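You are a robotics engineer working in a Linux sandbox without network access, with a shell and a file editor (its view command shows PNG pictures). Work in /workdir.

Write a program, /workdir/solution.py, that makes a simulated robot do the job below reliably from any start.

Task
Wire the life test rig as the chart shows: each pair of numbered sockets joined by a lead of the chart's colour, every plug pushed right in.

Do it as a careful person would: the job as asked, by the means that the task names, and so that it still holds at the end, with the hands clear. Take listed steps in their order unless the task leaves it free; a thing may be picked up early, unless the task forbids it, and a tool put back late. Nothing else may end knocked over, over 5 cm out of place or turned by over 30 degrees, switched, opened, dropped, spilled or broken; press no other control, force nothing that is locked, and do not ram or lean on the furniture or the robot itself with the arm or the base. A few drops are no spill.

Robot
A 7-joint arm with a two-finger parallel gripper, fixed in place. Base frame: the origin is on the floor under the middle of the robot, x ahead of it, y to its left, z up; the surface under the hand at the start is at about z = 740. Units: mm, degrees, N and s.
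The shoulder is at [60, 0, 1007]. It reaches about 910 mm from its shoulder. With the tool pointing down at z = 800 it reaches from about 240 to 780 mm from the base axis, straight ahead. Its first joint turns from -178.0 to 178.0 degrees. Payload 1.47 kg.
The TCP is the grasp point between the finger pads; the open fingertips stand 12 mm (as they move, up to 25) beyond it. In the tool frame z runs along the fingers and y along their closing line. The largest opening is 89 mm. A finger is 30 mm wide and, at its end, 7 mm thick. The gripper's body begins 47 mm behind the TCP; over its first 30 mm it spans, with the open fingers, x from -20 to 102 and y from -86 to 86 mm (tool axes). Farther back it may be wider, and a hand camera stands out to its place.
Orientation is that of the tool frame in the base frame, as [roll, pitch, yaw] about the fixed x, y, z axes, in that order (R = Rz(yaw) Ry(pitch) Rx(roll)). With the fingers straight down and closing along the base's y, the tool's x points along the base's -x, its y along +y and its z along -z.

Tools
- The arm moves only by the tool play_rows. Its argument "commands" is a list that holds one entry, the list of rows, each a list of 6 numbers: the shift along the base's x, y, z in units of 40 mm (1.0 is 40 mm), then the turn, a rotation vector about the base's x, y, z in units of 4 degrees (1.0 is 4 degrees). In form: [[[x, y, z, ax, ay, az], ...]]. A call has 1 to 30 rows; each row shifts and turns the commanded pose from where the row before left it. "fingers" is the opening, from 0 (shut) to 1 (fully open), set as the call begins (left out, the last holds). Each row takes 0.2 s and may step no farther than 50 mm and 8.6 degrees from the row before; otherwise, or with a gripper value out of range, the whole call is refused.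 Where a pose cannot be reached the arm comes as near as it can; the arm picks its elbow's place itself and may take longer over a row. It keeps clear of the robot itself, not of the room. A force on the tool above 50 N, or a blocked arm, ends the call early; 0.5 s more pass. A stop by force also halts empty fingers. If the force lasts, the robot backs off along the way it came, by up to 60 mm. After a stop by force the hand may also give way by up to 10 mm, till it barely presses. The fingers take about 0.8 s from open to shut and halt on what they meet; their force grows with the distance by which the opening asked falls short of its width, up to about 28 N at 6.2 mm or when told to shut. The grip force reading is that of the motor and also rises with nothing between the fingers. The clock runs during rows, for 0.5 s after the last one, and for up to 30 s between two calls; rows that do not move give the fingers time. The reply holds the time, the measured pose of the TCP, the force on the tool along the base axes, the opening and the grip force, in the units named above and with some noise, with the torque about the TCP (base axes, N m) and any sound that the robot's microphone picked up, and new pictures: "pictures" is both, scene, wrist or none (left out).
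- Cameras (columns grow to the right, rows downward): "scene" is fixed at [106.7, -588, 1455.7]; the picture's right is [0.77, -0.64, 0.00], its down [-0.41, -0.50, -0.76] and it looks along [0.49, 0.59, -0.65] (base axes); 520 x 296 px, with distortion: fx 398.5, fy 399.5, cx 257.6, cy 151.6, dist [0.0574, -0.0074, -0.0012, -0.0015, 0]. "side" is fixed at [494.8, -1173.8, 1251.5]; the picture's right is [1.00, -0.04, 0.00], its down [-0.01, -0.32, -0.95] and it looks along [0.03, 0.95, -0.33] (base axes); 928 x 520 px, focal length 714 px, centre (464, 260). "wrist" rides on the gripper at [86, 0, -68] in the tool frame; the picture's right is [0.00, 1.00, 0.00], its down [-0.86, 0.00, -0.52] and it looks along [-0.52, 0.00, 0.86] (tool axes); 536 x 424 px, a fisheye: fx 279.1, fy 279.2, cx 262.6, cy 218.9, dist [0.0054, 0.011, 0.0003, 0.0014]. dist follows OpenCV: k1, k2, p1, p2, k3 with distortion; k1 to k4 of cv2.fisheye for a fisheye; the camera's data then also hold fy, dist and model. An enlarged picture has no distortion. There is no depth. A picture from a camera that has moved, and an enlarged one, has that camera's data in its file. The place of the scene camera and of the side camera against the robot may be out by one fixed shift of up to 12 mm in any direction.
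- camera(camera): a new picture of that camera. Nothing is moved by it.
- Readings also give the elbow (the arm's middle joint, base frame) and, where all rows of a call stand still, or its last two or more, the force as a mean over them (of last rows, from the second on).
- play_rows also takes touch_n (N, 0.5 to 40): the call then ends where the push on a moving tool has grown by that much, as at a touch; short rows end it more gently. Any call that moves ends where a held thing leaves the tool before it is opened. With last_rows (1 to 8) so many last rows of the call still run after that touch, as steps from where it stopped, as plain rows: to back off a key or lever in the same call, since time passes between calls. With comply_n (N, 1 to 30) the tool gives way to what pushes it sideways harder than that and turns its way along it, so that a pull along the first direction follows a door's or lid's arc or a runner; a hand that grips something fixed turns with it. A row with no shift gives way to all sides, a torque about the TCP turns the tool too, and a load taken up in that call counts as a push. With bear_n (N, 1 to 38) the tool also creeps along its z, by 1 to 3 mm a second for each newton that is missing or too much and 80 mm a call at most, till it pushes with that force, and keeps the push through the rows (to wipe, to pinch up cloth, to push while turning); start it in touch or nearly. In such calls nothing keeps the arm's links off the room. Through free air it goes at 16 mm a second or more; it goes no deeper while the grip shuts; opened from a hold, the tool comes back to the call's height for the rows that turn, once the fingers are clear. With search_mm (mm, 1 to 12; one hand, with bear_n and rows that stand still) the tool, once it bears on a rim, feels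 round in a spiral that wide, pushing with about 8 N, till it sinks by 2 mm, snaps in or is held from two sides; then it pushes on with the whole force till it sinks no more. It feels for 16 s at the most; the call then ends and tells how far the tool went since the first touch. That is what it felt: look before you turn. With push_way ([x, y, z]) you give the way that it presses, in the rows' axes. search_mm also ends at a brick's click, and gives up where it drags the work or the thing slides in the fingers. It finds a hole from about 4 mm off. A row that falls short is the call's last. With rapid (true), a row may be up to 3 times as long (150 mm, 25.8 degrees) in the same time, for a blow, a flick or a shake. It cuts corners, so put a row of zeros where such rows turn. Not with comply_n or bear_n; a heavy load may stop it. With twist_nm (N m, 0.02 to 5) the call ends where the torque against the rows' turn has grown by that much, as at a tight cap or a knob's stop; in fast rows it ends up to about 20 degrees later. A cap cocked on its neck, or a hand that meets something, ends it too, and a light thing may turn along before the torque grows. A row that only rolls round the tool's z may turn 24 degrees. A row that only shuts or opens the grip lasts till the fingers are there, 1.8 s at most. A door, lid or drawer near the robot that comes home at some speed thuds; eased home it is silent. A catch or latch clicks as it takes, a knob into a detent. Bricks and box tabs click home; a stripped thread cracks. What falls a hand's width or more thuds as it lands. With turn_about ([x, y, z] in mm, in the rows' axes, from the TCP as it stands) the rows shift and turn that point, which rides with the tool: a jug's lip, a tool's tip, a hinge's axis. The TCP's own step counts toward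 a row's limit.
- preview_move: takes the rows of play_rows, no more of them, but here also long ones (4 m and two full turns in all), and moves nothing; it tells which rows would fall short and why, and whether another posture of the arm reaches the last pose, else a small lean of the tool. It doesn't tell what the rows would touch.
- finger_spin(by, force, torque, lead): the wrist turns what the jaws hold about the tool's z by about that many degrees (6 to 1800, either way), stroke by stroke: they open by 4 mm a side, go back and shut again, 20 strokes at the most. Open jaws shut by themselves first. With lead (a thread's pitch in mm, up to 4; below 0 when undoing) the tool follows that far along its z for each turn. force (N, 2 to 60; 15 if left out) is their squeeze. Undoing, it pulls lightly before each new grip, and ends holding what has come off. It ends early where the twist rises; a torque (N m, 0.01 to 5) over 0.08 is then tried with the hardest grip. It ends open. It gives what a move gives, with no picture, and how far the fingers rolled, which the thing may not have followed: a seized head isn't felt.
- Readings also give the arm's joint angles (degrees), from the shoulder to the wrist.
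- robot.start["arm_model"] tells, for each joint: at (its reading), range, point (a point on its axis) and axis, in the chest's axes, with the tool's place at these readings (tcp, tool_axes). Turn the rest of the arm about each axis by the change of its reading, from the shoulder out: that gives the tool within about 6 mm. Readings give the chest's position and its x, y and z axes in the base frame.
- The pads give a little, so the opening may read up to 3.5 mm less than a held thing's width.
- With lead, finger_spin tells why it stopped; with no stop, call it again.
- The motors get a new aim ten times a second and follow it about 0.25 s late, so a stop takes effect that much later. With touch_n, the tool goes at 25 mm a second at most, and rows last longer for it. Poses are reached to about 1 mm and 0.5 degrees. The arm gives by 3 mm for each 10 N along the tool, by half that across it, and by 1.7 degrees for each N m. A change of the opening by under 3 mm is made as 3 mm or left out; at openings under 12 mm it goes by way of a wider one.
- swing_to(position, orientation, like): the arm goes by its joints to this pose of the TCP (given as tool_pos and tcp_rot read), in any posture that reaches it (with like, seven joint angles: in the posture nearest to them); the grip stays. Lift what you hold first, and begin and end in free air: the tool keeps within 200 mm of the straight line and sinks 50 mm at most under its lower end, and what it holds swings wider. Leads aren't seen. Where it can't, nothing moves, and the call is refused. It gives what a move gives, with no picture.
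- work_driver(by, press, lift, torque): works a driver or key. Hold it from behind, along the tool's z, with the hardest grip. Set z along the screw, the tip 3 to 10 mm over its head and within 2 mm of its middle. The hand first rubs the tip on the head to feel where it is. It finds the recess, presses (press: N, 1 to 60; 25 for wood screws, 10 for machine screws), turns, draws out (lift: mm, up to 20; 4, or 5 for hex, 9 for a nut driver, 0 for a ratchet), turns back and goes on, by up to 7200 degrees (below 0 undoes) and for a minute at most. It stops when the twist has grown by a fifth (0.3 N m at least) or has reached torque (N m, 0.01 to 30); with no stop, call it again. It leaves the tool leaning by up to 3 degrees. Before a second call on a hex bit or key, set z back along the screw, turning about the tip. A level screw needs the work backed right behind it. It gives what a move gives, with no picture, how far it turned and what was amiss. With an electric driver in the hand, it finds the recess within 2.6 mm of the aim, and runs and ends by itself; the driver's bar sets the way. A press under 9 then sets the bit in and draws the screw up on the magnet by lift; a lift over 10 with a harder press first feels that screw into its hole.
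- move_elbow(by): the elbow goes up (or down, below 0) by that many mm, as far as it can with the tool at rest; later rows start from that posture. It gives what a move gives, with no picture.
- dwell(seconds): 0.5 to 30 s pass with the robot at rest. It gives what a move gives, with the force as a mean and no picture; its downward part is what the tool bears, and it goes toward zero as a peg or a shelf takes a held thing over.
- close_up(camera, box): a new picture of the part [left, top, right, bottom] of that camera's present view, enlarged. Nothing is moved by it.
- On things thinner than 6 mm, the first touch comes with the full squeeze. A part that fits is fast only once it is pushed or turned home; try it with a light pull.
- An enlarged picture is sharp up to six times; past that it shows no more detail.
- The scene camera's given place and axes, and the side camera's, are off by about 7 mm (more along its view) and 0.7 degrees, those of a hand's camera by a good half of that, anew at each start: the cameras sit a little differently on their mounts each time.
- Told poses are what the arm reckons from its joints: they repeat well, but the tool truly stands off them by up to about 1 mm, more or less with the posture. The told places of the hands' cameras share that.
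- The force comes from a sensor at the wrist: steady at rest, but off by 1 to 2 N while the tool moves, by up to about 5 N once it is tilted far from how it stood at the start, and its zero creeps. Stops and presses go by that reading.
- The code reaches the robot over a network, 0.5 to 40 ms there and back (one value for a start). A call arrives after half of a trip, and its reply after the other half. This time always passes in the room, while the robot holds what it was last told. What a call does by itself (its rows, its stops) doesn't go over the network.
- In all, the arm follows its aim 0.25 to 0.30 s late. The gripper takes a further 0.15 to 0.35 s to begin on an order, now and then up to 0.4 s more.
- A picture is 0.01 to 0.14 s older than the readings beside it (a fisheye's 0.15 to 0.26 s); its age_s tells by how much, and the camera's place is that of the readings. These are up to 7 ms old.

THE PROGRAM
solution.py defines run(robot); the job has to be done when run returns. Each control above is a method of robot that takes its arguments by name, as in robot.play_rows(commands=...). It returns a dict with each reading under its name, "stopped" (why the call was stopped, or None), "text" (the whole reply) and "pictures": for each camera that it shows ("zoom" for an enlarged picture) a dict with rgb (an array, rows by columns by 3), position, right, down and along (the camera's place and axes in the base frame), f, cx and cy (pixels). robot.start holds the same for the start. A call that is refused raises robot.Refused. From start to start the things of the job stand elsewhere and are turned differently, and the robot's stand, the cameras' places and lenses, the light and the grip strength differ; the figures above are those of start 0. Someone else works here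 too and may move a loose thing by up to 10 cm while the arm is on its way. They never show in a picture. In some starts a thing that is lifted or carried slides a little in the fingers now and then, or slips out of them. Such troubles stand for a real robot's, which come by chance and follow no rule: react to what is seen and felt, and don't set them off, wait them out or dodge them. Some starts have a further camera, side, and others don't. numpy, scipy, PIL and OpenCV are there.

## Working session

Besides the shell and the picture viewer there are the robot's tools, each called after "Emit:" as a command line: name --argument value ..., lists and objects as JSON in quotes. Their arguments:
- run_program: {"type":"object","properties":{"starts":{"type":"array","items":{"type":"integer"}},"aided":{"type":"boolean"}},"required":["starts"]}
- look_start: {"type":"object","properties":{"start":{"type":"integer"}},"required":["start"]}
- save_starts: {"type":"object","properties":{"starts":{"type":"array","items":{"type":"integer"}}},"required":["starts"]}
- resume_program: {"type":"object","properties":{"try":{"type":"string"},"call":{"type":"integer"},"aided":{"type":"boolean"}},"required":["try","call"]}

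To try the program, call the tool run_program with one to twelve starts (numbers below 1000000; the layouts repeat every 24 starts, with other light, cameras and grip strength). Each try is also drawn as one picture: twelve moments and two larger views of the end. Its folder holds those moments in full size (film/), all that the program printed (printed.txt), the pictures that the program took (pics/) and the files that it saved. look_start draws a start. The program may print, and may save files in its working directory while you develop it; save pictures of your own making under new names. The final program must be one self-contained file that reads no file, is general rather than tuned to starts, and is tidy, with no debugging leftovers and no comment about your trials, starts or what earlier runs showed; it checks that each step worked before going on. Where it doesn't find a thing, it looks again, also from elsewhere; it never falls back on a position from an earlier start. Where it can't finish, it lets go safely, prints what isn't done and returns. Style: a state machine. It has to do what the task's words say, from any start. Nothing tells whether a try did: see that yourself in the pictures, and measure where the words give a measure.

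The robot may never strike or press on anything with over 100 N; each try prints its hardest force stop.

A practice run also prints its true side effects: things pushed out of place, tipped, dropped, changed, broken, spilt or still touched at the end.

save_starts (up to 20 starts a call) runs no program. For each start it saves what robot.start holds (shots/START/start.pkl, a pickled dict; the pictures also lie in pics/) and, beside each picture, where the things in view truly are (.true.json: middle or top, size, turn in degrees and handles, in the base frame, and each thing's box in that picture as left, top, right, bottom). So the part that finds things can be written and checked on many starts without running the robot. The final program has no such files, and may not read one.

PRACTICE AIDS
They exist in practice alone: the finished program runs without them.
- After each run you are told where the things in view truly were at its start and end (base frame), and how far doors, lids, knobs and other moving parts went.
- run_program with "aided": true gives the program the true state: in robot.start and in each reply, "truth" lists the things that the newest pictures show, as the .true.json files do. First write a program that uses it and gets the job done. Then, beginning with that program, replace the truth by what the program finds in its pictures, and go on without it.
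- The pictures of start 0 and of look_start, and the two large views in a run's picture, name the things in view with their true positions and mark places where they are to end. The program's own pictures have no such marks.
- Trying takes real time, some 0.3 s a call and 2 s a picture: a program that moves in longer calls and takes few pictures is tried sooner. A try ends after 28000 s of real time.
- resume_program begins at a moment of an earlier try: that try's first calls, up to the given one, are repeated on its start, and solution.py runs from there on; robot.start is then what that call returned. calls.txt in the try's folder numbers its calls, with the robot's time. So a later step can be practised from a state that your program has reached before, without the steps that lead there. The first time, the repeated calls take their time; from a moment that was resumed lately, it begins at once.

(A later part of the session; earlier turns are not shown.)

View /workdir/runs/003_start0/film.png

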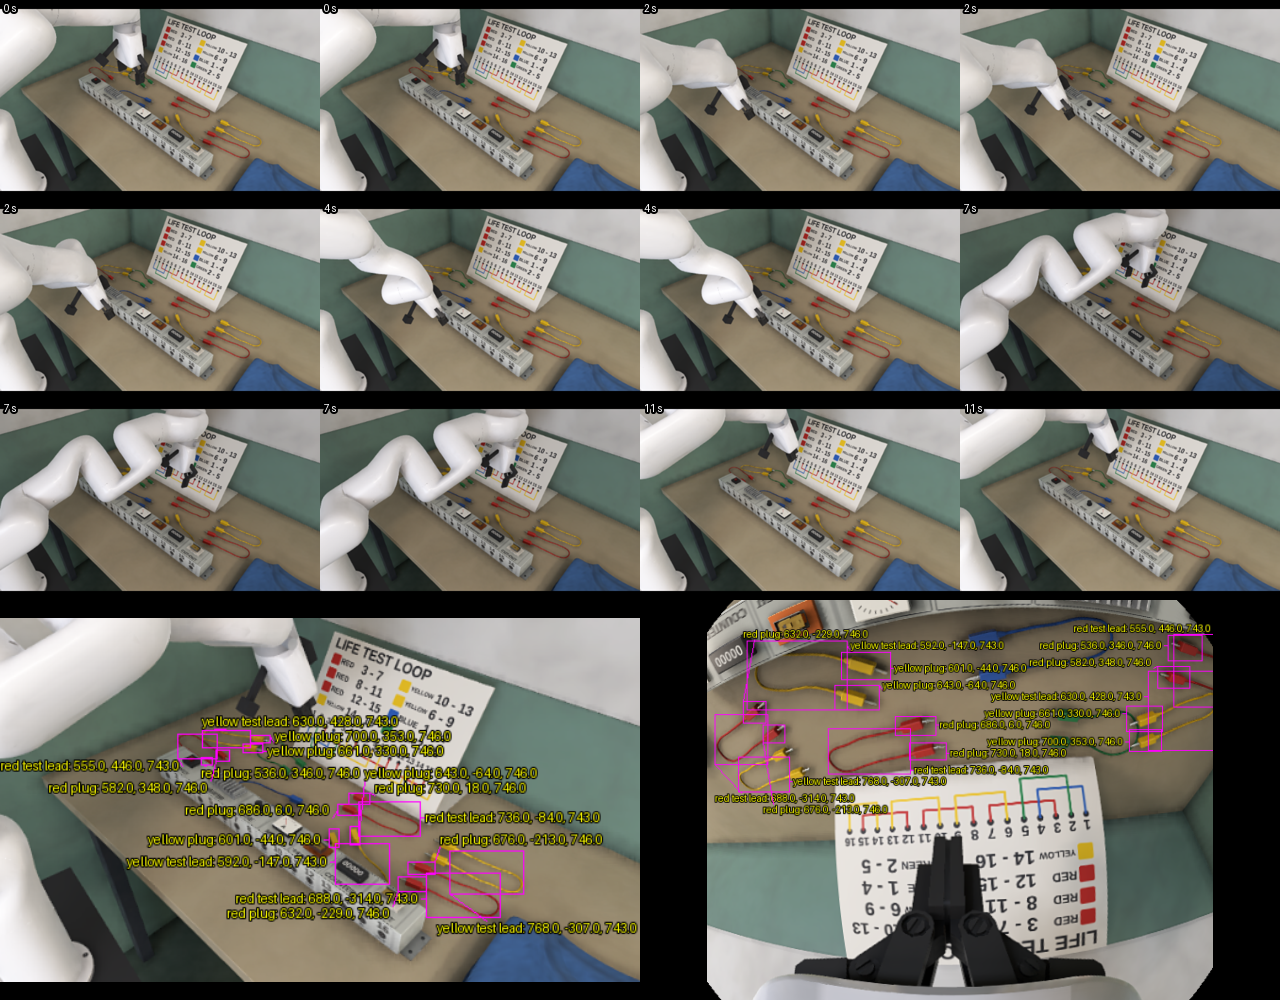

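```bash
cd /workdir; cat > dev/tile.py <<'E'
import sys, cv2, numpy as np
def tile(ims,cols,out,labels=None):
    h=max(i.shape[0] for i in ims); w=max(i.shape[1] for i in ims)
    M=np.zeros((h*((len(ims)+cols-1)//cols),w*cols,3),np.uint8)
    for i,im in enumerate(ims):
        im=im.copy()
        if labels: cv2.putText(im,str(labels[i]),(4,16),0,0.5,(255,0,255),1)
        M[(i//cols)*h:(i//cols)*h+im.shape[0],(i%cols)*w:(i%cols)*w+im.shape[1]]=im
    cv2.imwrite(out,M)
if __name__=='__main__':
    cols=int(sys.argv[1]); sc=float(sys.argv[2]); fs=sys.argv[3:]
    tile([cv2.resize(cv2.imread(f),None,fx=sc,fy=sc,interpolation=cv2.INTER_AREA if sc<1 else cv2.INTER_CUBIC) for f in fs],cols,'/workdir/dev/t.png',[f.split('/')[-1] for f in fs])
E
P=runs/003_start0/pics; python3 dev/tile.py 3 1 $P/002_wrist.png $P/003_zoom.png $P/004_zoom.png $P/005_wrist.png $P/006_zoom.png $P/009_zoom.png; cp dev/t.png dev/t1.png;  python3 dev/tile.py 2 0.9 $P/010_side.png $P/011_zoom.png $P/015_side.png $P/016_zoom.png
```

```text
(no output)
```

View /workdir/dev/t1.png

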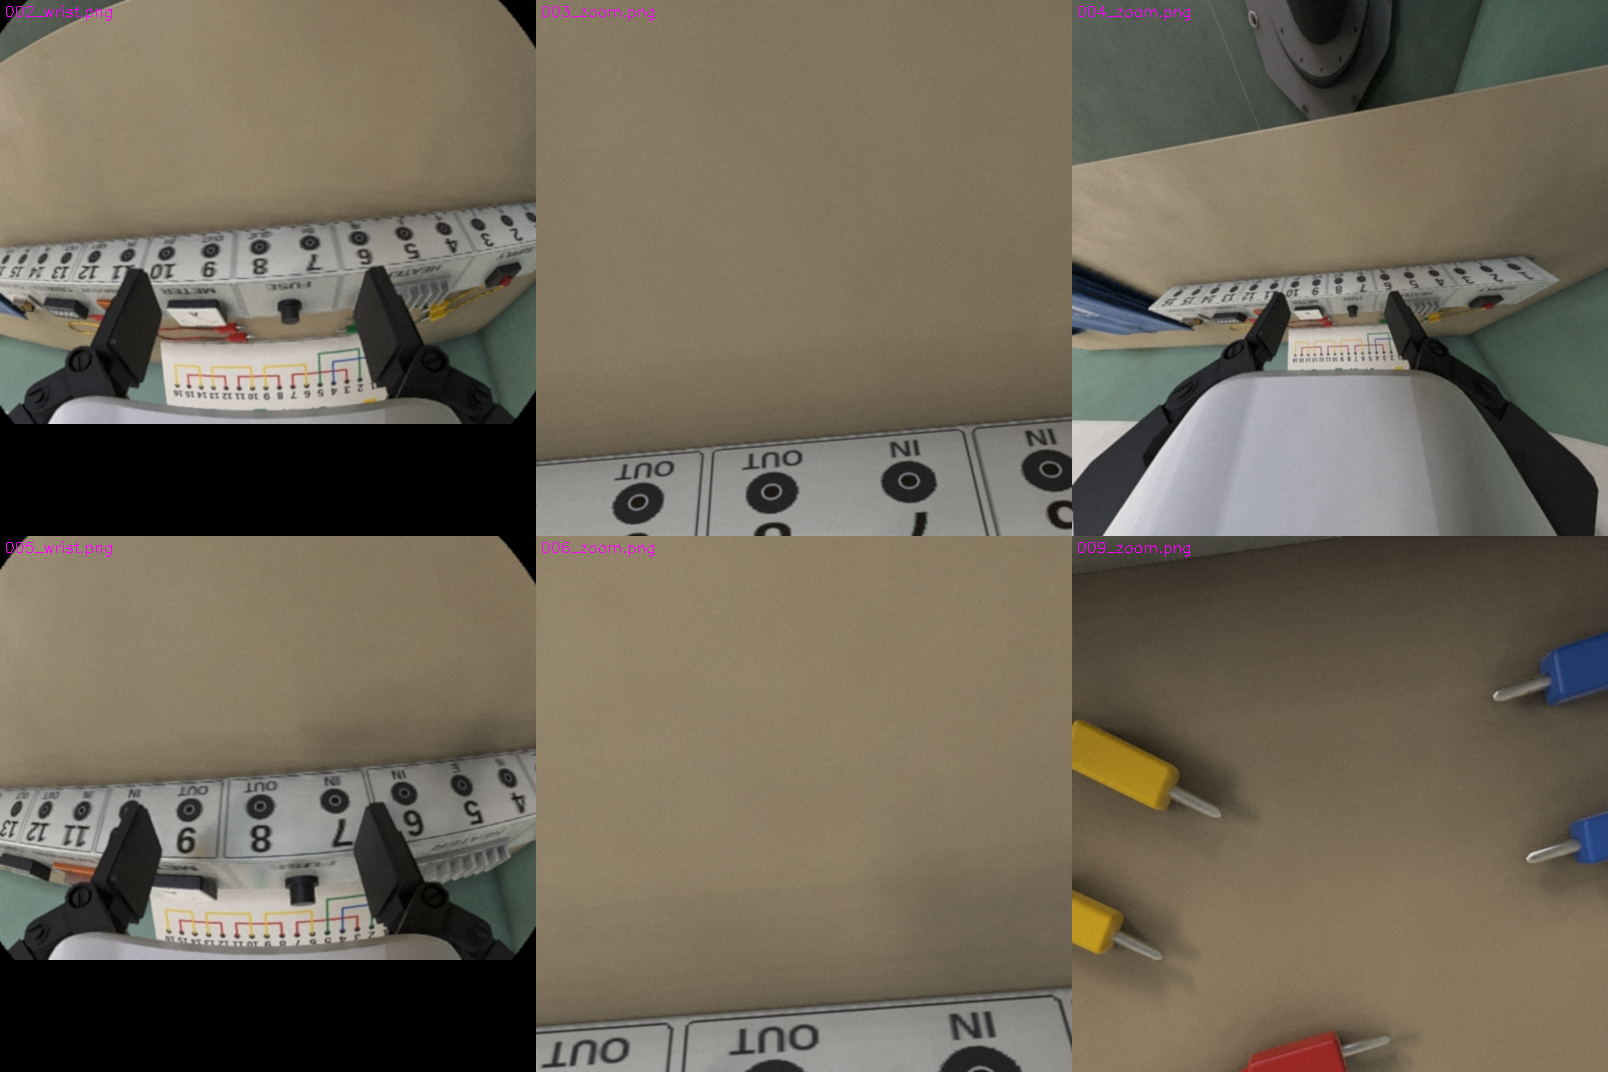

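View /workdir/dev/t.png

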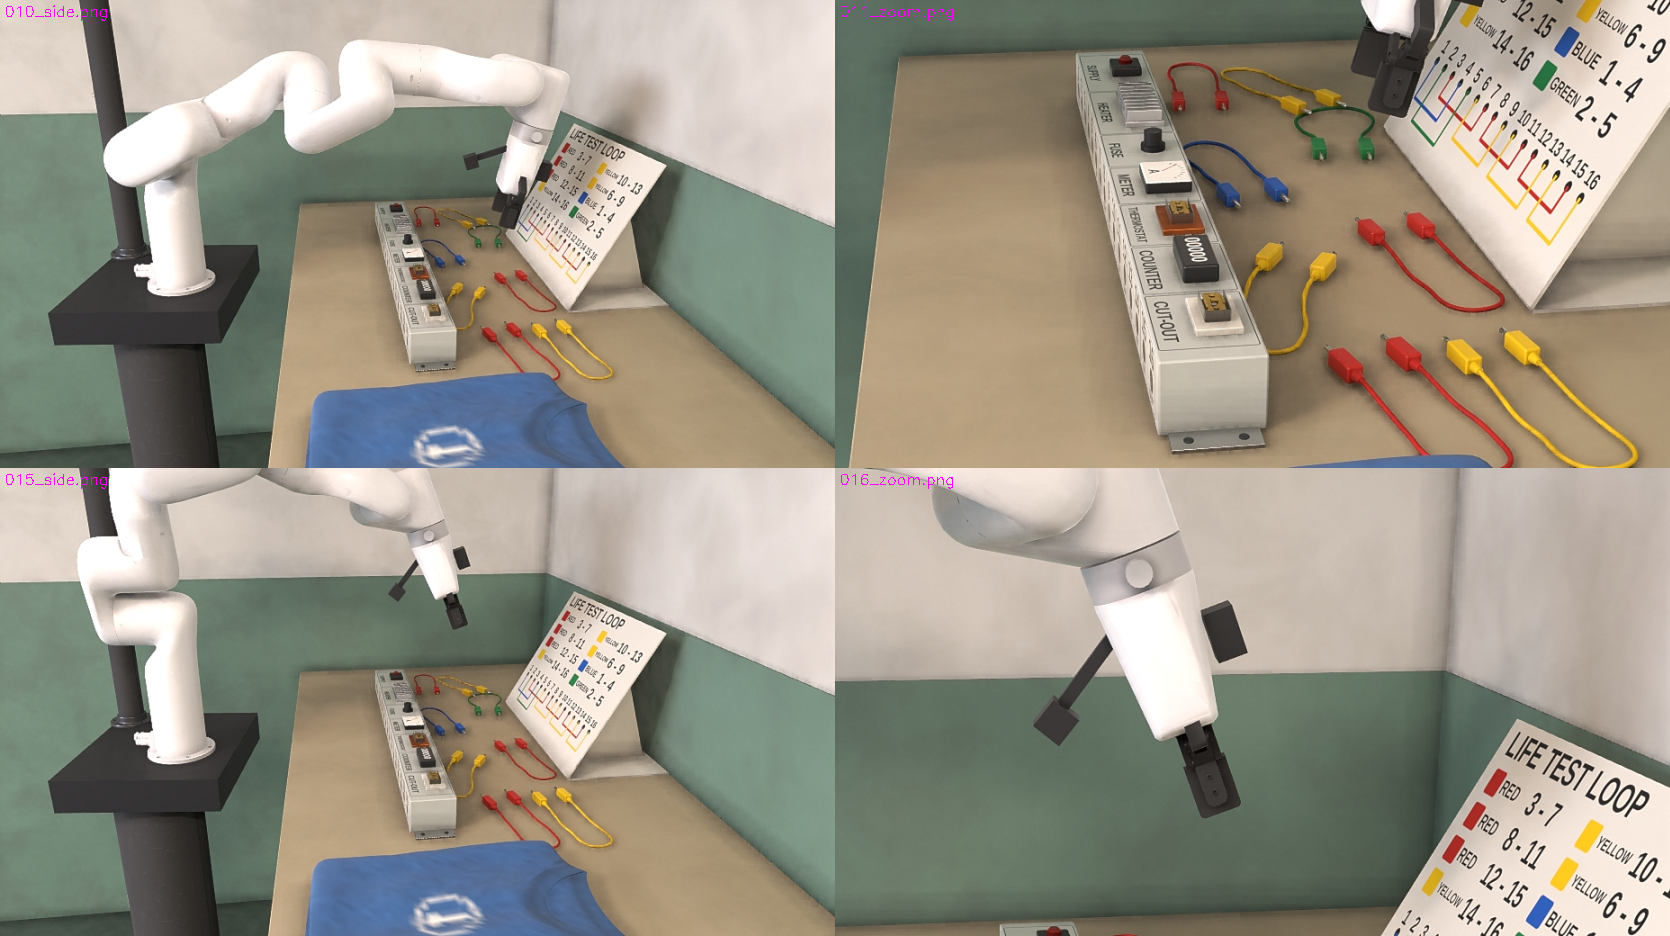

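```bash
cd /workdir; python3 - <<'E'
import json,glob,numpy as np
for s in range(24):
    T={}
    for f in glob.glob(f'shots/{s}/pics/*.true.json'):
        for t in json.load(open(f))['things']:
            T[(t['name'],tuple(t['centre']))]=t
    print(s,' '.join(f"{t['name'][0]}({t['centre'][0]:.0f},{t['centre'][1]:.0f},{t['centre'][2]:.0f}|{t['yaw']:.0f},{t['tilt']})" for t in T.values() if 'plug' in t['name']))
E
cat > dev/cam.py <<'E'
import numpy as np, json, cv2
def load(path):
    p=json.load(open(path.replace('.png','.json')))
    for k in ('position','right','down','along'): p[k]=np.array(p[k],float)
    p['rgb']=cv2.imread(path)[:,:,::-1].copy()
    return p
def axes(p): return np.array([p['right'],p['down'],p['along']])
def proj(p,X):
    q=(np.atleast_2d(X)-p['position'])@axes(p).T
    if p.get('model')=='fisheye':
        r=np.hypot(q[:,0],q[:,1]); th=np.arctan2(r,q[:,2]); k=p['dist']
        d=th*(1+k[0]*th**2+k[1]*th**4+k[2]*th**6+k[3]*th**8)
        xy=q[:,:2]*(d/np.maximum(r,1e-9))[:,None]
    else: xy=q[:,:2]/q[:,2:]
    return xy*[p['f'],p.get('fy',p['f'])]+[p['cx'],p['cy']]
def ray(p,uv):
    xy=(np.atleast_2d(uv)-[p['cx'],p['cy']])/[p['f'],p.get('fy',p['f'])]
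    if p.get('model')=='fisheye':
        d=np.hypot(*xy.T); th=d.copy(); k=p['dist']
        for _ in range(8): th=d/(1+k[0]*th**2+k[1]*th**4+k[2]*th**6+k[3]*th**8)
        q=np.c_[xy*(np.sin(th)/np.maximum(d,1e-9))[:,None],np.cos(th)]
    else: q=np.c_[xy,np.ones(len(xy))]
    q=q@axes(p); return q/np.linalg.norm(q,axis=1)[:,None]
def tri(obs):
    A=np.zeros((3,3));b=np.zeros(3)
    for p,uv in obs:
        d=ray(p,uv)[0]; M=np.eye(3)-np.outer(d,d); A+=M; b+=M@p['position']
    return np.linalg.solve(A,b)
def onz(p,uv,z):
    d=ray(p,uv); return p['position']+d*((z-p['position'][2])/d[:,2])[:,None]
E
cd dev; python3 - <<'E'
from cam import *
P='../runs/003_start0/pics/'
a=load(P+'002_wrist.png'); b=load(P+'005_wrist.png')
for ua,ub in (((260,246),(260,270)),((310,242),(335,264)),((211,250),(189,273)),((359,238),(404,256)),((404,233),(461,248))):
    print(tri([(a,ua),(b,ub)]))
E
```

```text
0 r(536,346,746|-178,90) r(582,348,746|-178,90) r(686,6,746|16,90) r(730,18,746|16,90) r(632,-229,746|20,90) r(676,-213,746|20,90) y(661,330,746|-150,90) y(700,353,746|-150,90) y(601,-44,746|-26,90) y(643,-64,746|-26,90)
1 r(566,359,746|-173,90) r(612,365,746|-173,90) r(621,-23,746|8,90) r(667,-17,746|8,90) r(588,-216,746|-5,90) r(634,-220,746|-5,90) y(653,333,746|163,90) y(697,320,746|163,90) y(579,48,746|-11,90) y(625,40,747|-11,89)
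2 r(538,354,746|169,90) r(583,345,746|169,90) r(693,-50,746|38,90) r(729,-22,746|38,90) r(599,-180,746|-11,90) r(644,-189,746|-12,90) y(625,386,746|159,90) y(667,369,746|159,90) y(595,-11,746|-11,90) y(641,-19,746|-11,90)
3 r(580,321,746|-160,90) r(623,339,747|-160,89) r(687,-40,746|-3,90) r(733,-43,746|-3,90) r(607,-216,746|11,90) r(652,-207,746|11,90) y(611,252,746|-165,90) y(655,264,746|-165,90) y(587,-40,746|-25,90) y(629,-60,746|-25,90)
4 r(603,260,746|-165,90) r(647,271,746|-165,90) r(679,-93,746|18,90) r(722,-79,746|18,90) r(580,-252,746|28,90) r(620,-230,746|28,90) y(701,302,746|-168,90) y(746,312,746|-168,90) y(593,-57,746|-6,90) y(638,-62,746|-6,90)
5 r(570,350,746|154,90) r(611,330,746|154,90) r(681,-44,746|22,90) r(723,-27,746|22,90) r(616,-257,746|8,90) r(661,-251,746|8,90) y(662,312,746|169,90) y(707,303,746|169,90) y(580,-53,746|-8,90) y(625,-60,746|-8,90)
6 r(572,317,746|-180,90) r(618,317,746|-180,90) r(671,-40,746|5,90) r(717,-36,746|5,90) r(563,-139,746|-16,90) r(607,-151,746|-16,90) y(678,331,746|-159,90) y(721,347,746|-159,90) y(583,25,746|-11,90) y(629,16,746|-11,90)
7 r(585,267,746|174,90) r(631,263,746|175,90) r(564,-92,746|-1,90) r(610,-93,746|-1,90) r(588,-249,746|-19,90) r(632,-263,746|-18,90) y(560,343,746|-161,90) y(604,358,747|-161,89) y(589,-13,746|-1,90) y(635,-13,746|-1,90)
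8 r(653,295,746|145,90) r(687,263,746|146,90) r(698,-97,746|-29,90) r(738,-120,746|-29,90) r(592,-255,746|-14,90) r(636,-266,746|-14,90) y(731,268,747|176,89) y(777,264,746|176,90) y(593,-105,746|-2,90) y(639,-107,746|-2,90)
9 r(612,281,746|-174,90) r(658,286,746|-174,90) r(690,-81,746|0,90) r(736,-81,746|0,90) r(586,-251,746|-24,90) r(628,-269,746|-24,90) y(720,241,746|-154,90) y(761,261,746|-154,90) y(575,-78,746|-4,90) y(621,-82,746|-4,90)
10 r(588,361,746|-145,90) r(626,387,746|-145,90) r(705,64,746|11,90) r(750,72,746|11,90) r(626,-157,746|31,90) r(667,-134,746|28,90) y(726,372,746|-166,90) y(771,382,746|-166,90) y(607,4,746|-12,90) y(653,-3,746|-11,90)
11 r(645,-221,746|165,90) r(690,-233,746|165,90) r(462,-515,746|-45,90) r(494,-548,746|-45,90) r(254,-580,746|-44,90) r(286,-612,746|-44,90) y(733,-273,746|149,90) y(773,-296,746|149,90) y(367,-487,746|-73,90) y(380,-531,746|-73,90)
12 r(562,354,746|159,90) r(605,338,746|160,90) r(692,-20,746|-2,90) r(738,-35,746|-2,90) r(595,-157,746|6,90) r(641,-152,746|6,90) y(644,359,747|-169,89) y(689,368,746|-169,90) y(613,-61,746|26,90) y(650,-36,747|27,89)
13 r(648,364,746|-164,90) r(714,25,746|-11,90) r(759,16,746|-11,90) r(629,-182,746|1,90) r(675,-182,746|1,90) y(698,323,746|169,90) y(744,314,746|169,90) y(645,-44,746|-2,90) y(691,-46,746|-2,90) y(725,-214,746|-6,90)
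14 r(186,683,747|-118,89) r(206,724,746|-120,90) r(517,477,746|53,90) r(545,514,746|53,90) r(604,263,746|70,90) r(620,306,746|70,90) y(218,619,746|-133,90) y(250,652,746|-134,90) y(421,424,746|58,90) y(445,463,746|58,90)
15 r(613,233,746|176,90) r(659,230,746|176,90) r(744,29,746|7,90) r(791,32,746|4,90) r(661,-195,746|-16,90) r(705,-207,746|-16,90) y(699,370,746|-166,90) y(744,382,746|-166,90) y(674,-27,746|30,90) y(705,10,746|28,90)
16 r(644,-288,746|118,90) r(666,-328,747|118,89) r(493,-539,746|-66,90) r(512,-581,746|-66,90) r(241,-640,746|-30,90) r(298,-635,747|-32,90) y(685,-372,746|148,90) y(725,-395,746|148,90) y(433,-460,746|-65,90) y(452,-502,746|-65,90)
17 r(665,-199,746|139,90) r(700,-229,746|139,90) r(454,-547,746|-65,90) r(474,-589,746|-65,90) r(275,-556,746|-53,90) r(303,-593,746|-53,90) y(714,-270,746|121,90) y(737,-310,746|121,90) y(395,-481,746|-66,90) y(414,-523,746|-66,90)
18 r(605,333,746|-174,90) r(651,338,746|-174,90) r(682,12,746|2,90) r(728,14,746|2,90) r(571,-217,746|-18,90) r(615,-231,746|-18,90) y(683,300,746|173,90) y(728,295,746|173,90) y(583,-66,746|0,90) y(629,-66,746|0,90)
19 r(573,366,746|-175,90) r(619,370,746|-175,90) r(667,-75,747|4,90) r(713,-72,746|3,90) r(598,-158,746|-7,90) r(644,-163,746|-7,90) y(664,311,746|-161,90) y(708,326,746|-161,90) y(582,-45,746|22,90) y(625,-28,746|22,90)
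20 r(598,408,746|-142,90) r(634,436,746|-142,90) r(688,63,746|-1,90) r(734,62,746|-1,90) r(618,-106,746|10,90) r(664,-98,746|10,90) y(678,396,746|177,90) y(724,394,746|177,90) y(594,39,746|-7,90) y(639,33,746|-7,90)
21 r(564,429,746|169,90) r(609,420,746|169,90) r(692,43,746|-9,90) r(737,36,746|-9,90) r(597,-109,746|-17,90) r(641,-123,746|-17,90) y(712,376,746|-156,90) y(753,394,746|-156,90) y(580,85,746|-18,90) y(624,70,746|-18,90)
22 r(554,365,746|177,90) r(600,362,746|177,90) r(686,-55,746|19,90) r(730,-40,746|19,90) r(598,-208,746|-16,90) r(643,-221,746|-16,90) y(664,329,746|-167,90) y(709,339,746|-167,90) y(584,-25,746|0,90) y(630,-24,746|0,90)
23 r(601,-261,746|155,90) r(643,-281,746|155,90) r(381,-534,746|-60,90) r(404,-574,746|-60,90) r(244,-597,746|-75,90) r(255,-641,746|-75,90) y(664,-311,746|134,90) y(696,-344,746|134,90) y(417,-465,746|-32,90) y(456,-489,746|-32,90)
[453.3256307   49.2427963  763.91730429]
[454.04812984  89.99434159 759.96772881]
[460.73571524   9.01153098 762.61963929]
[454.64881029 133.94356337 755.94435995]
[451.10707393 177.61943587 754.32567583]
```

```bash
cd /workdir; cat > dev/base.py <<'E'
import numpy as np, pickle, time
from scipy.spatial.transform import Rotation as Rot
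np.set_printoptions(precision=2,suppress=True,linewidth=200)
def Rof(r): return Rot.from_euler('xyz', r['tcp_rot'], degrees=True).as_matrix()
def down(yaw=0, pitch=0):
    R=np.diag([-1.,1,-1])
    return Rot.from_euler('z',yaw,degrees=True).as_matrix()@Rot.from_euler('y',pitch,degrees=True).as_matrix()@R
def short(r):
    return ' '.join(f"{k}={r.get(k)}" for k in ('time_s','tool_pos','tcp_rot','ft_force','wrist_torque','width','grip_force','joint angles','stopped'))
class A:
    def __init__(s,robot):
        s.r=robot; s.last=robot.start; s.p=np.array(s.last['tool_pos']); s.R=Rof(s.last); s.log=[]
    def sync(s): s.p=np.array(s.last['tool_pos']); s.R=Rof(s.last)
    def go(s,p,R=None,step=40,rest=2,**k):
        R=s.R if R is None else R
        d=np.array(p,float)-s.p; w=Rot.from_matrix(R@s.R.T).as_rotvec(degrees=True)
        n=int(max(1,np.ceil(np.linalg.norm(d)/step*1.2),np.ceil(np.linalg.norm(w)/8*1.2)))
        wt=np.ones(n+1); wt[0]=wt[-1]=.5; wt/=wt.sum()
        rows=[list(np.r_[d*a/40,w*a/4]) for a in wt]+[[0.]*6]*rest
        s.last=s.r.play_rows(commands=[rows],**k)
        s.p=np.array(p,float); s.R=R
        print('go',np.round(p,1),short(s.last))
        if s.last['stopped']: print(s.last['text']); s.sync()
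        s.keep(s.last)
        return s.last
    def keep(s,r):
        for c,p in r.get('pictures',{}).items(): s.log.append(dict(cam=c,pic=p,pos=s.last['tool_pos'],rot=s.last['tcp_rot'],width=s.last['width']))
    def zoom(s,box,cam='wrist'):
        r=s.r.close_up(camera=cam,box=[int(b) for b in box]); s.keep(r); return r['pictures']['zoom']
    def cam(s,cam):
        r=s.r.camera(camera=cam); s.keep(r); return r['pictures'][cam]
    def save(s): pickle.dump(s.log,open('log.pkl','wb'))
E
cat dev/base.py > solution.py; cat >> solution.py <<'E'
def run(robot):
    a=A(robot); t=time.time()
    a.go([440,60,880],down(),rest=0)
    for i in range(3): print(short(robot.dwell(seconds=0.5)))
    a.go([440,60,830],down(0,-10),pictures='wrist'); print(short(robot.dwell(seconds=0.5)))
    a.zoom([170,130,370,330])
    a.go([420,220,830],down(20,0),pictures='wrist'); a.zoom([170,130,370,330])
    a.go([420,280,810],down(-30,0),pictures='wrist'); a.zoom([170,130,370,330])
    a.go([420,300,810],down(0,0),pictures='wrist'); a.zoom([170,130,370,330])
    a.go([420,250,860],down(-60,0),pictures='wrist'); a.zoom([170,130,370,330])
    a.go([440,100,810],down(-30,-10),pictures='wrist'); a.zoom([170,130,370,330])
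    a.go([460,-50,810],down(-30,0),pictures='wrist'); a.zoom([170,130,370,330])
    a.go([470,-150,810],down(-10,0),pictures='wrist'); a.zoom([170,130,370,330])
    a.go([470,-150,900],down(-10,0))
    for y in (-150,0,150,300):
        a.go([600,y,900],down(-10,0),pictures='wrist')
    a.go([500,350,900],down(-90,0),pictures='wrist')
    a.go([520,100,900],down(-90,0),pictures='wrist')
    a.go([540,-150,900],down(-90,0),pictures='wrist')
    a.save(); print(time.time()-t)
E
```

```text
(no output)
```

Emit:
run_program --starts '[0]'

```text
start 0: the program ran to its end; ended at 45 s after 29 calls; force stops 0; side effects: none; picture: runs/004_start0/film.png
truly, at the start (base frame, mm): red test lead middle [555.0, 446.0, 743.0]; red plug middle [536.0, 346.0, 746.0], turned -178.0 degrees; red plug middle [582.0, 348.0, 746.0], turned -178.0 degrees; red test lead middle [736.0, -84.0, 743.0]; red plug middle [686.0, 6.0, 746.0], turned 16.0 degrees; red plug middle [730.0, 18.0, 746.0], turned 16.0 degrees; red test lead middle [688.0, -314.0, 743.0]; red plug middle [632.0, -229.0, 746.0], turned 20.0 degrees; red plug middle [676.0, -213.0, 746.0], turned 20.0 degrees; yellow test lead middle [630.0, 428.0, 743.0]; yellow plug middle [661.0, 330.0, 746.0], turned -150.0 degrees; yellow plug middle [700.0, 353.0, 746.0], turned -150.0 degrees; yellow test lead middle [592.0, -147.0, 743.0]; yellow plug middle [601.0, -44.0, 746.0], turned -26.0 degrees; yellow plug middle [643.0, -64.0, 746.0], turned -26.0 degrees; yellow test lead middle [768.0, -307.0, 743.0]
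truly, at the end (base frame, mm): red test lead middle [555.0, 446.0, 743.0]; red plug middle [536.0, 346.0, 746.0], turned -178.0 degrees; red plug middle [582.0, 348.0, 746.0], turned -178.0 degrees; red test lead middle [736.0, -84.0, 743.0]; red plug middle [686.0, 6.0, 746.0], turned 16.0 degrees; red plug middle [730.0, 18.0, 746.0], turned 16.0 degrees; red test lead middle [688.0, -314.0, 743.0]; red plug middle [632.0, -229.0, 746.0], turned 20.0 degrees; red plug middle [676.0, -213.0, 746.0], turned 20.0 degrees; yellow test lead middle [630.0, 428.0, 743.0]; yellow plug middle [661.0, 330.0, 746.0], turned -150.0 degrees; yellow plug middle [700.0, 353.0, 746.0], turned -150.0 degrees; yellow test lead middle [592.0, -147.0, 743.0]; yellow plug middle [601.0, -44.0, 746.0], turned -26.0 degrees; yellow plug middle [643.0, -64.0, 746.0], turned -26.0 degrees; yellow test lead middle [768.0, -307.0, 743.0]
s=22.7 tool_pos=[457.5, -50.3, 809.0] tcp_rot=[-179.8, -0.2, 150.5] ft_force=[-4.3, 2.1, 0.1] wrist_torque=[0.05, 0.1, 0.27] width=88.9 grip_force=0.1 joint angles=[112.2, -6.9, -120.1, 142.3, -10.7, 34.9, -149.8] stopped=None
go [ 470 -150  810] time_s=24.7 tool_pos=[470.4, -149.8, 810.9] tcp_rot=[-180.0, -0.1, 170.1] ft_force=[0.5, 0.0, -0.1] wrist_torque=[0.01, 0.07, 0.0] width=88.9 grip_force=0.0 joint angles=[99.0, -18.4, -119.3, 134.0, -25.5, 39.7, -171.4] stopped=None
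go [ 470 -150  900] time_s=26.6 tool_pos=[470.3, -149.9, 901.0] tcp_rot=[-180.0, -0.1, 170.1] ft_force=[0.3, -0.1, 0.0] wrist_torque=[0.02, 0.04, 0.01] width=88.9 grip_force=0.1 joint angles=[69.4, -23.3, -84.8, 128.7, -28.1, 57.0, -168.7] stopped=None
go [ 600 -150  900] time_s=28.6 tool_pos=[599.8, -149.9, 900.6] tcp_rot=[-180.0, -0.1, 170.1] ft_force=[-0.3, -0.6, 0.0] wrist_torque=[0.08, -0.03, 0.0] width=88.9 grip_force=0.0 joint angles=[111.7, -40.7, -112.4, 98.7, -40.2, 69.0, -160.0] stopped=None
go [600   0 900] time_s=30.8 tool_pos=[599.8, -0.3, 900.9] tcp_rot=[-180.0, -0.1, 170.1] ft_force=[0.4, -0.3, -0.3] wrist_torque=[0.05, 0.05, 0.01] width=88.9 grip_force=0.1 joint angles=[123.0, -37.2, -110.5, 104.2, -38.2, 66.5, -144.7] stopped=None
go [600 150 900] time_s=33.1 tool_pos=[599.8, 149.6, 900.8] tcp_rot=[-180.0, -0.1, 170.1] ft_force=[0.1, -0.6, -0.1] wrist_torque=[0.09, 0.02, 0.0] width=88.9 grip_force=0.0 joint angles=[142.8, -40.3, -112.8, 98.8, -39.8, 68.7, -129.2] stopped=None
go [600 300 900] time_s=35.3 tool_pos=[600.1, 299.7, 900.7] tcp_rot=[-180.0, -0.1, 170.1] ft_force=[0.0, -0.3, -0.2] wrist_torque=[0.04, 0.0, 0.0] width=88.9 grip_force=0.0 joint angles=[168.9, -48.3, -119.4, 81.4, -42.3, 74.8, -118.0] stopped=None
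go [500 350 900] time_s=38.9 tool_pos=[500.1, 350.6, 900.8] tcp_rot=[-179.9, 0.0, 89.8] ft_force=[0.6, -0.3, 0.0] wrist_torque=[0.04, 0.1, 0.0] width=88.9 grip_force=0.1 joint angles=[168.5, -37.6, -117.1, 98.5, -36.1, 67.0, -28.1] stopped=None
go [520 100 900] time_s=41.7 tool_pos=[519.8, 100.2, 900.9] tcp_rot=[-179.9, 0.0, 89.8] ft_force=[-0.3, 0.1, 0.2] wrist_torque=[-0.02, -0.03, 0.0] width=88.9 grip_force=0.1 joint angles=[116.5, -24.9, -98.1, 121.4, -29.3, 58.6, -55.8] stopped=None
go [ 540 -150  900] time_s=44.6 tool_pos=[540.1, -148.9, 900.7] tcp_rot=[-179.9, 0.0, 89.8] ft_force=[0.5, -0.1, -0.4] wrist_torque=[0.01, 0.09, 0.0] width=88.9 grip_force=0.1 joint angles=[96.0, -33.1, -103.4, 113.4, -36.4, 63.4, -81.3] stopped=None
30.63163113594055
```

```bash
cd /workdir; R=$(ls -d runs/* | tail -1); ls $R; cat $R/printed.txt; python3 dev/tile.py 4 0.8 $(ls $R/pics/*_{wrist,zoom}.png | sort | sed -n 2,17p)
```

```text
calls.txt
film
film.png
log.pkl
pics
printed.txt
solution.py
go [440  60 880] time_s=1.8 tool_pos=[440.4, 59.7, 880.3] tcp_rot=[-179.9, 0.0, 179.8] ft_force=[-0.3, -0.4, -0.3] wrist_torque=[0.05, -0.04, 0.0] width=88.9 grip_force=0.0 joint angles=[76.3, -21.8, -65.8, 141.0, -25.8, 51.3, -150.8] stopped=None
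time_s=2.9 tool_pos=[440.4, 59.8, 880.4] tcp_rot=[180.0, 0.1, 179.9] ft_force=[0.0, -0.5, -0.2] wrist_torque=[0.07, 0.0, 0.0] width=88.9 grip_force=0.0 joint angles=[76.2, -21.9, -65.7, 141.1, -25.9, 51.3, -150.8] stopped=None
time_s=3.9 tool_pos=[440.4, 59.8, 880.4] tcp_rot=[180.0, 0.1, 179.9] ft_force=[0.1, -0.5, -0.4] wrist_torque=[0.08, 0.01, 0.0] width=88.9 grip_force=0.1 joint angles=[76.2, -21.9, -65.7, 141.1, -25.9, 51.3, -150.8] stopped=None
time_s=4.9 tool_pos=[440.4, 59.8, 880.4] tcp_rot=[180.0, 0.1, 179.9] ft_force=[0.1, -0.4, -0.1] wrist_torque=[0.06, 0.01, 0.0] width=88.9 grip_force=0.0 joint angles=[76.2, -21.9, -65.7, 141.1, -25.9, 51.3, -150.8] stopped=None
go [440  60 830] time_s=6.5 tool_pos=[439.9, 60.6, 830.3] tcp_rot=[-179.9, 9.9, 179.9] ft_force=[0.4, -0.5, -0.1] wrist_torque=[0.06, 0.07, 0.01] width=88.9 grip_force=0.0 joint angles=[74.2, -16.8, -68.5, 151.9, -36.0, 29.0, -143.7] stopped=None
time_s=7.6 tool_pos=[440.0, 60.6, 830.5] tcp_rot=[-179.9, 9.9, 179.9] ft_force=[0.5, -0.3, -0.1] wrist_torque=[0.04, 0.08, 0.0] width=88.9 grip_force=0.1 joint angles=[74.2, -16.8, -68.5, 151.9, -36.0, 29.1, -143.7] stopped=None
go [420 220 830] time_s=9.9 tool_pos=[419.5, 220.1, 830.5] tcp_rot=[180.0, 0.1, -160.0] ft_force=[-0.2, -0.4, -0.3] wrist_torque=[0.06, -0.03, 0.0] width=88.9 grip_force=0.0 joint angles=[88.8, 6.7, -57.1, 137.6, 8.9, 39.0, -175.1] stopped=None
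go [420 280 810] time_s=12.8 tool_pos=[420.3, 280.4, 810.8] tcp_rot=[-179.8, 0.0, 149.9] ft_force=[0.4, -0.8, -0.1] wrist_torque=[0.12, 0.06, 0.0] width=88.9 grip_force=0.1 joint angles=[92.3, 20.7, -54.8, 129.7, 26.0, 41.2, -130.8] stopped=None
go [420 300 810] time_s=15.0 tool_pos=[420.6, 300.2, 810.7] tcp_rot=[-179.7, 0.0, 179.7] ft_force=[0.0, -0.7, -0.1] wrist_torque=[0.1, 0.0, 0.0] width=88.9 grip_force=0.0 joint angles=[87.0, 20.7, -47.8, 127.0, 23.1, 41.3, -156.4] stopped=None
go [420 250 860] time_s=18.1 tool_pos=[420.2, 249.4, 860.6] tcp_rot=[180.0, 0.1, 119.8] ft_force=[0.1, -0.6, -0.1] wrist_torque=[0.1, 0.01, 0.0] width=88.9 grip_force=0.0 joint angles=[109.0, 10.7, -75.1, 132.4, 14.3, 45.8, -95.7] stopped=None
go [440 100 810] time_s=20.4 tool_pos=[439.8, 100.2, 810.7] tcp_rot=[179.9, 10.0, 150.0] ft_force=[0.3, -0.5, -0.6] wrist_torque=[0.05, 0.02, 0.01] width=88.9 grip_force=0.1 joint angles=[120.9, 5.0, -103.1, 150.4, -6.1, 24.1, -126.6] stopped=None
go [460 -50 810] time_s=22.7 tool_pos=[457.5, -50.3, 809.0] tcp_rot=[-179.8, -0.2, 150.5] ft_force=[-4.3, 2.1, 0.1] wrist_torque=[0.05, 0.1, 0.27] width=88.9 grip_force=0.1 joint angles=[112.2, -6.9, -120.1, 142.3, -10.7, 34.9, -149.8] stopped=None
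go [ 470 -150  810] time_s=24.7 tool_pos=[470.4, -149.8, 810.9] tcp_rot=[-180.0, -0.1, 170.1] ft_force=[0.5, 0.0, -0.1] wrist_torque=[0.01, 0.07, 0.0] width=88.9 grip_force=0.0 joint angles=[99.0, -18.4, -119.3, 134.0, -25.5, 39.7, -171.4] stopped=None
go [ 470 -150  900] time_s=26.6 tool_pos=[470.3, -149.9, 901.0] tcp_rot=[-180.0, -0.1, 170.1] ft_force=[0.3, -0.1, 0.0] wrist_torque=[0.02, 0.04, 0.01] width=88.9 grip_force=0.1 joint angles=[69.4, -23.3, -84.8, 128.7, -28.1, 57.0, -168.7] stopped=None
go [ 600 -150  900] time_s=28.6 tool_pos=[599.8, -149.9, 900.6] tcp_rot=[-180.0, -0.1, 170.1] ft_force=[-0.3, -0.6, 0.0] wrist_torque=[0.08, -0.03, 0.0] width=88.9 grip_force=0.0 joint angles=[111.7, -40.7, -112.4, 98.7, -40.2, 69.0, -160.0] stopped=None
go [600   0 900] time_s=30.8 tool_pos=[599.8, -0.3, 900.9] tcp_rot=[-180.0, -0.1, 170.1] ft_force=[0.4, -0.3, -0.3] wrist_torque=[0.05, 0.05, 0.01] width=88.9 grip_force=0.1 joint angles=[123.0, -37.2, -110.5, 104.2, -38.2, 66.5, -144.7] stopped=None
go [600 150 900] time_s=33.1 tool_pos=[599.8, 149.6, 900.8] tcp_rot=[-180.0, -0.1, 170.1] ft_force=[0.1, -0.6, -0.1] wrist_torque=[0.09, 0.02, 0.0] width=88.9 grip_force=0.0 joint angles=[142.8, -40.3, -112.8, 98.8, -39.8, 68.7, -129.2] stopped=None
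go [600 300 900] time_s=35.3 tool_pos=[600.1, 299.7, 900.7] tcp_rot=[-180.0, -0.1, 170.1] ft_force=[0.0, -0.3, -0.2] wrist_torque=[0.04, 0.0, 0.0] width=88.9 grip_force=0.0 joint angles=[168.9, -48.3, -119.4, 81.4, -42.3, 74.8, -118.0] stopped=None
go [500 350 900] time_s=38.9 tool_pos=[500.1, 350.6, 900.8] tcp_rot=[-179.9, 0.0, 89.8] ft_force=[0.6, -0.3, 0.0] wrist_torque=[0.04, 0.1, 0.0] width=88.9 grip_force=0.1 joint angles=[168.5, -37.6, -117.1, 98.5, -36.1, 67.0, -28.1] stopped=None
go [520 100 900] time_s=41.7 tool_pos=[519.8, 100.2, 900.9] tcp_rot=[-179.9, 0.0, 89.8] ft_force=[-0.3, 0.1, 0.2] wrist_torque=[-0.02, -0.03, 0.0] width=88.9 grip_force=0.1 joint angles=[116.5, -24.9, -98.1, 121.4, -29.3, 58.6, -55.8] stopped=None
go [ 540 -150  900] time_s=44.6 tool_pos=[540.1, -148.9, 900.7] tcp_rot=[-179.9, 0.0, 89.8] ft_force=[0.5, -0.1, -0.4] wrist_torque=[0.01, 0.09, 0.0] width=88.9 grip_force=0.1 joint angles=[96.0, -33.1, -103.4, 113.4, -36.4, 63.4, -81.3] stopped=None
30.63163113594055
```

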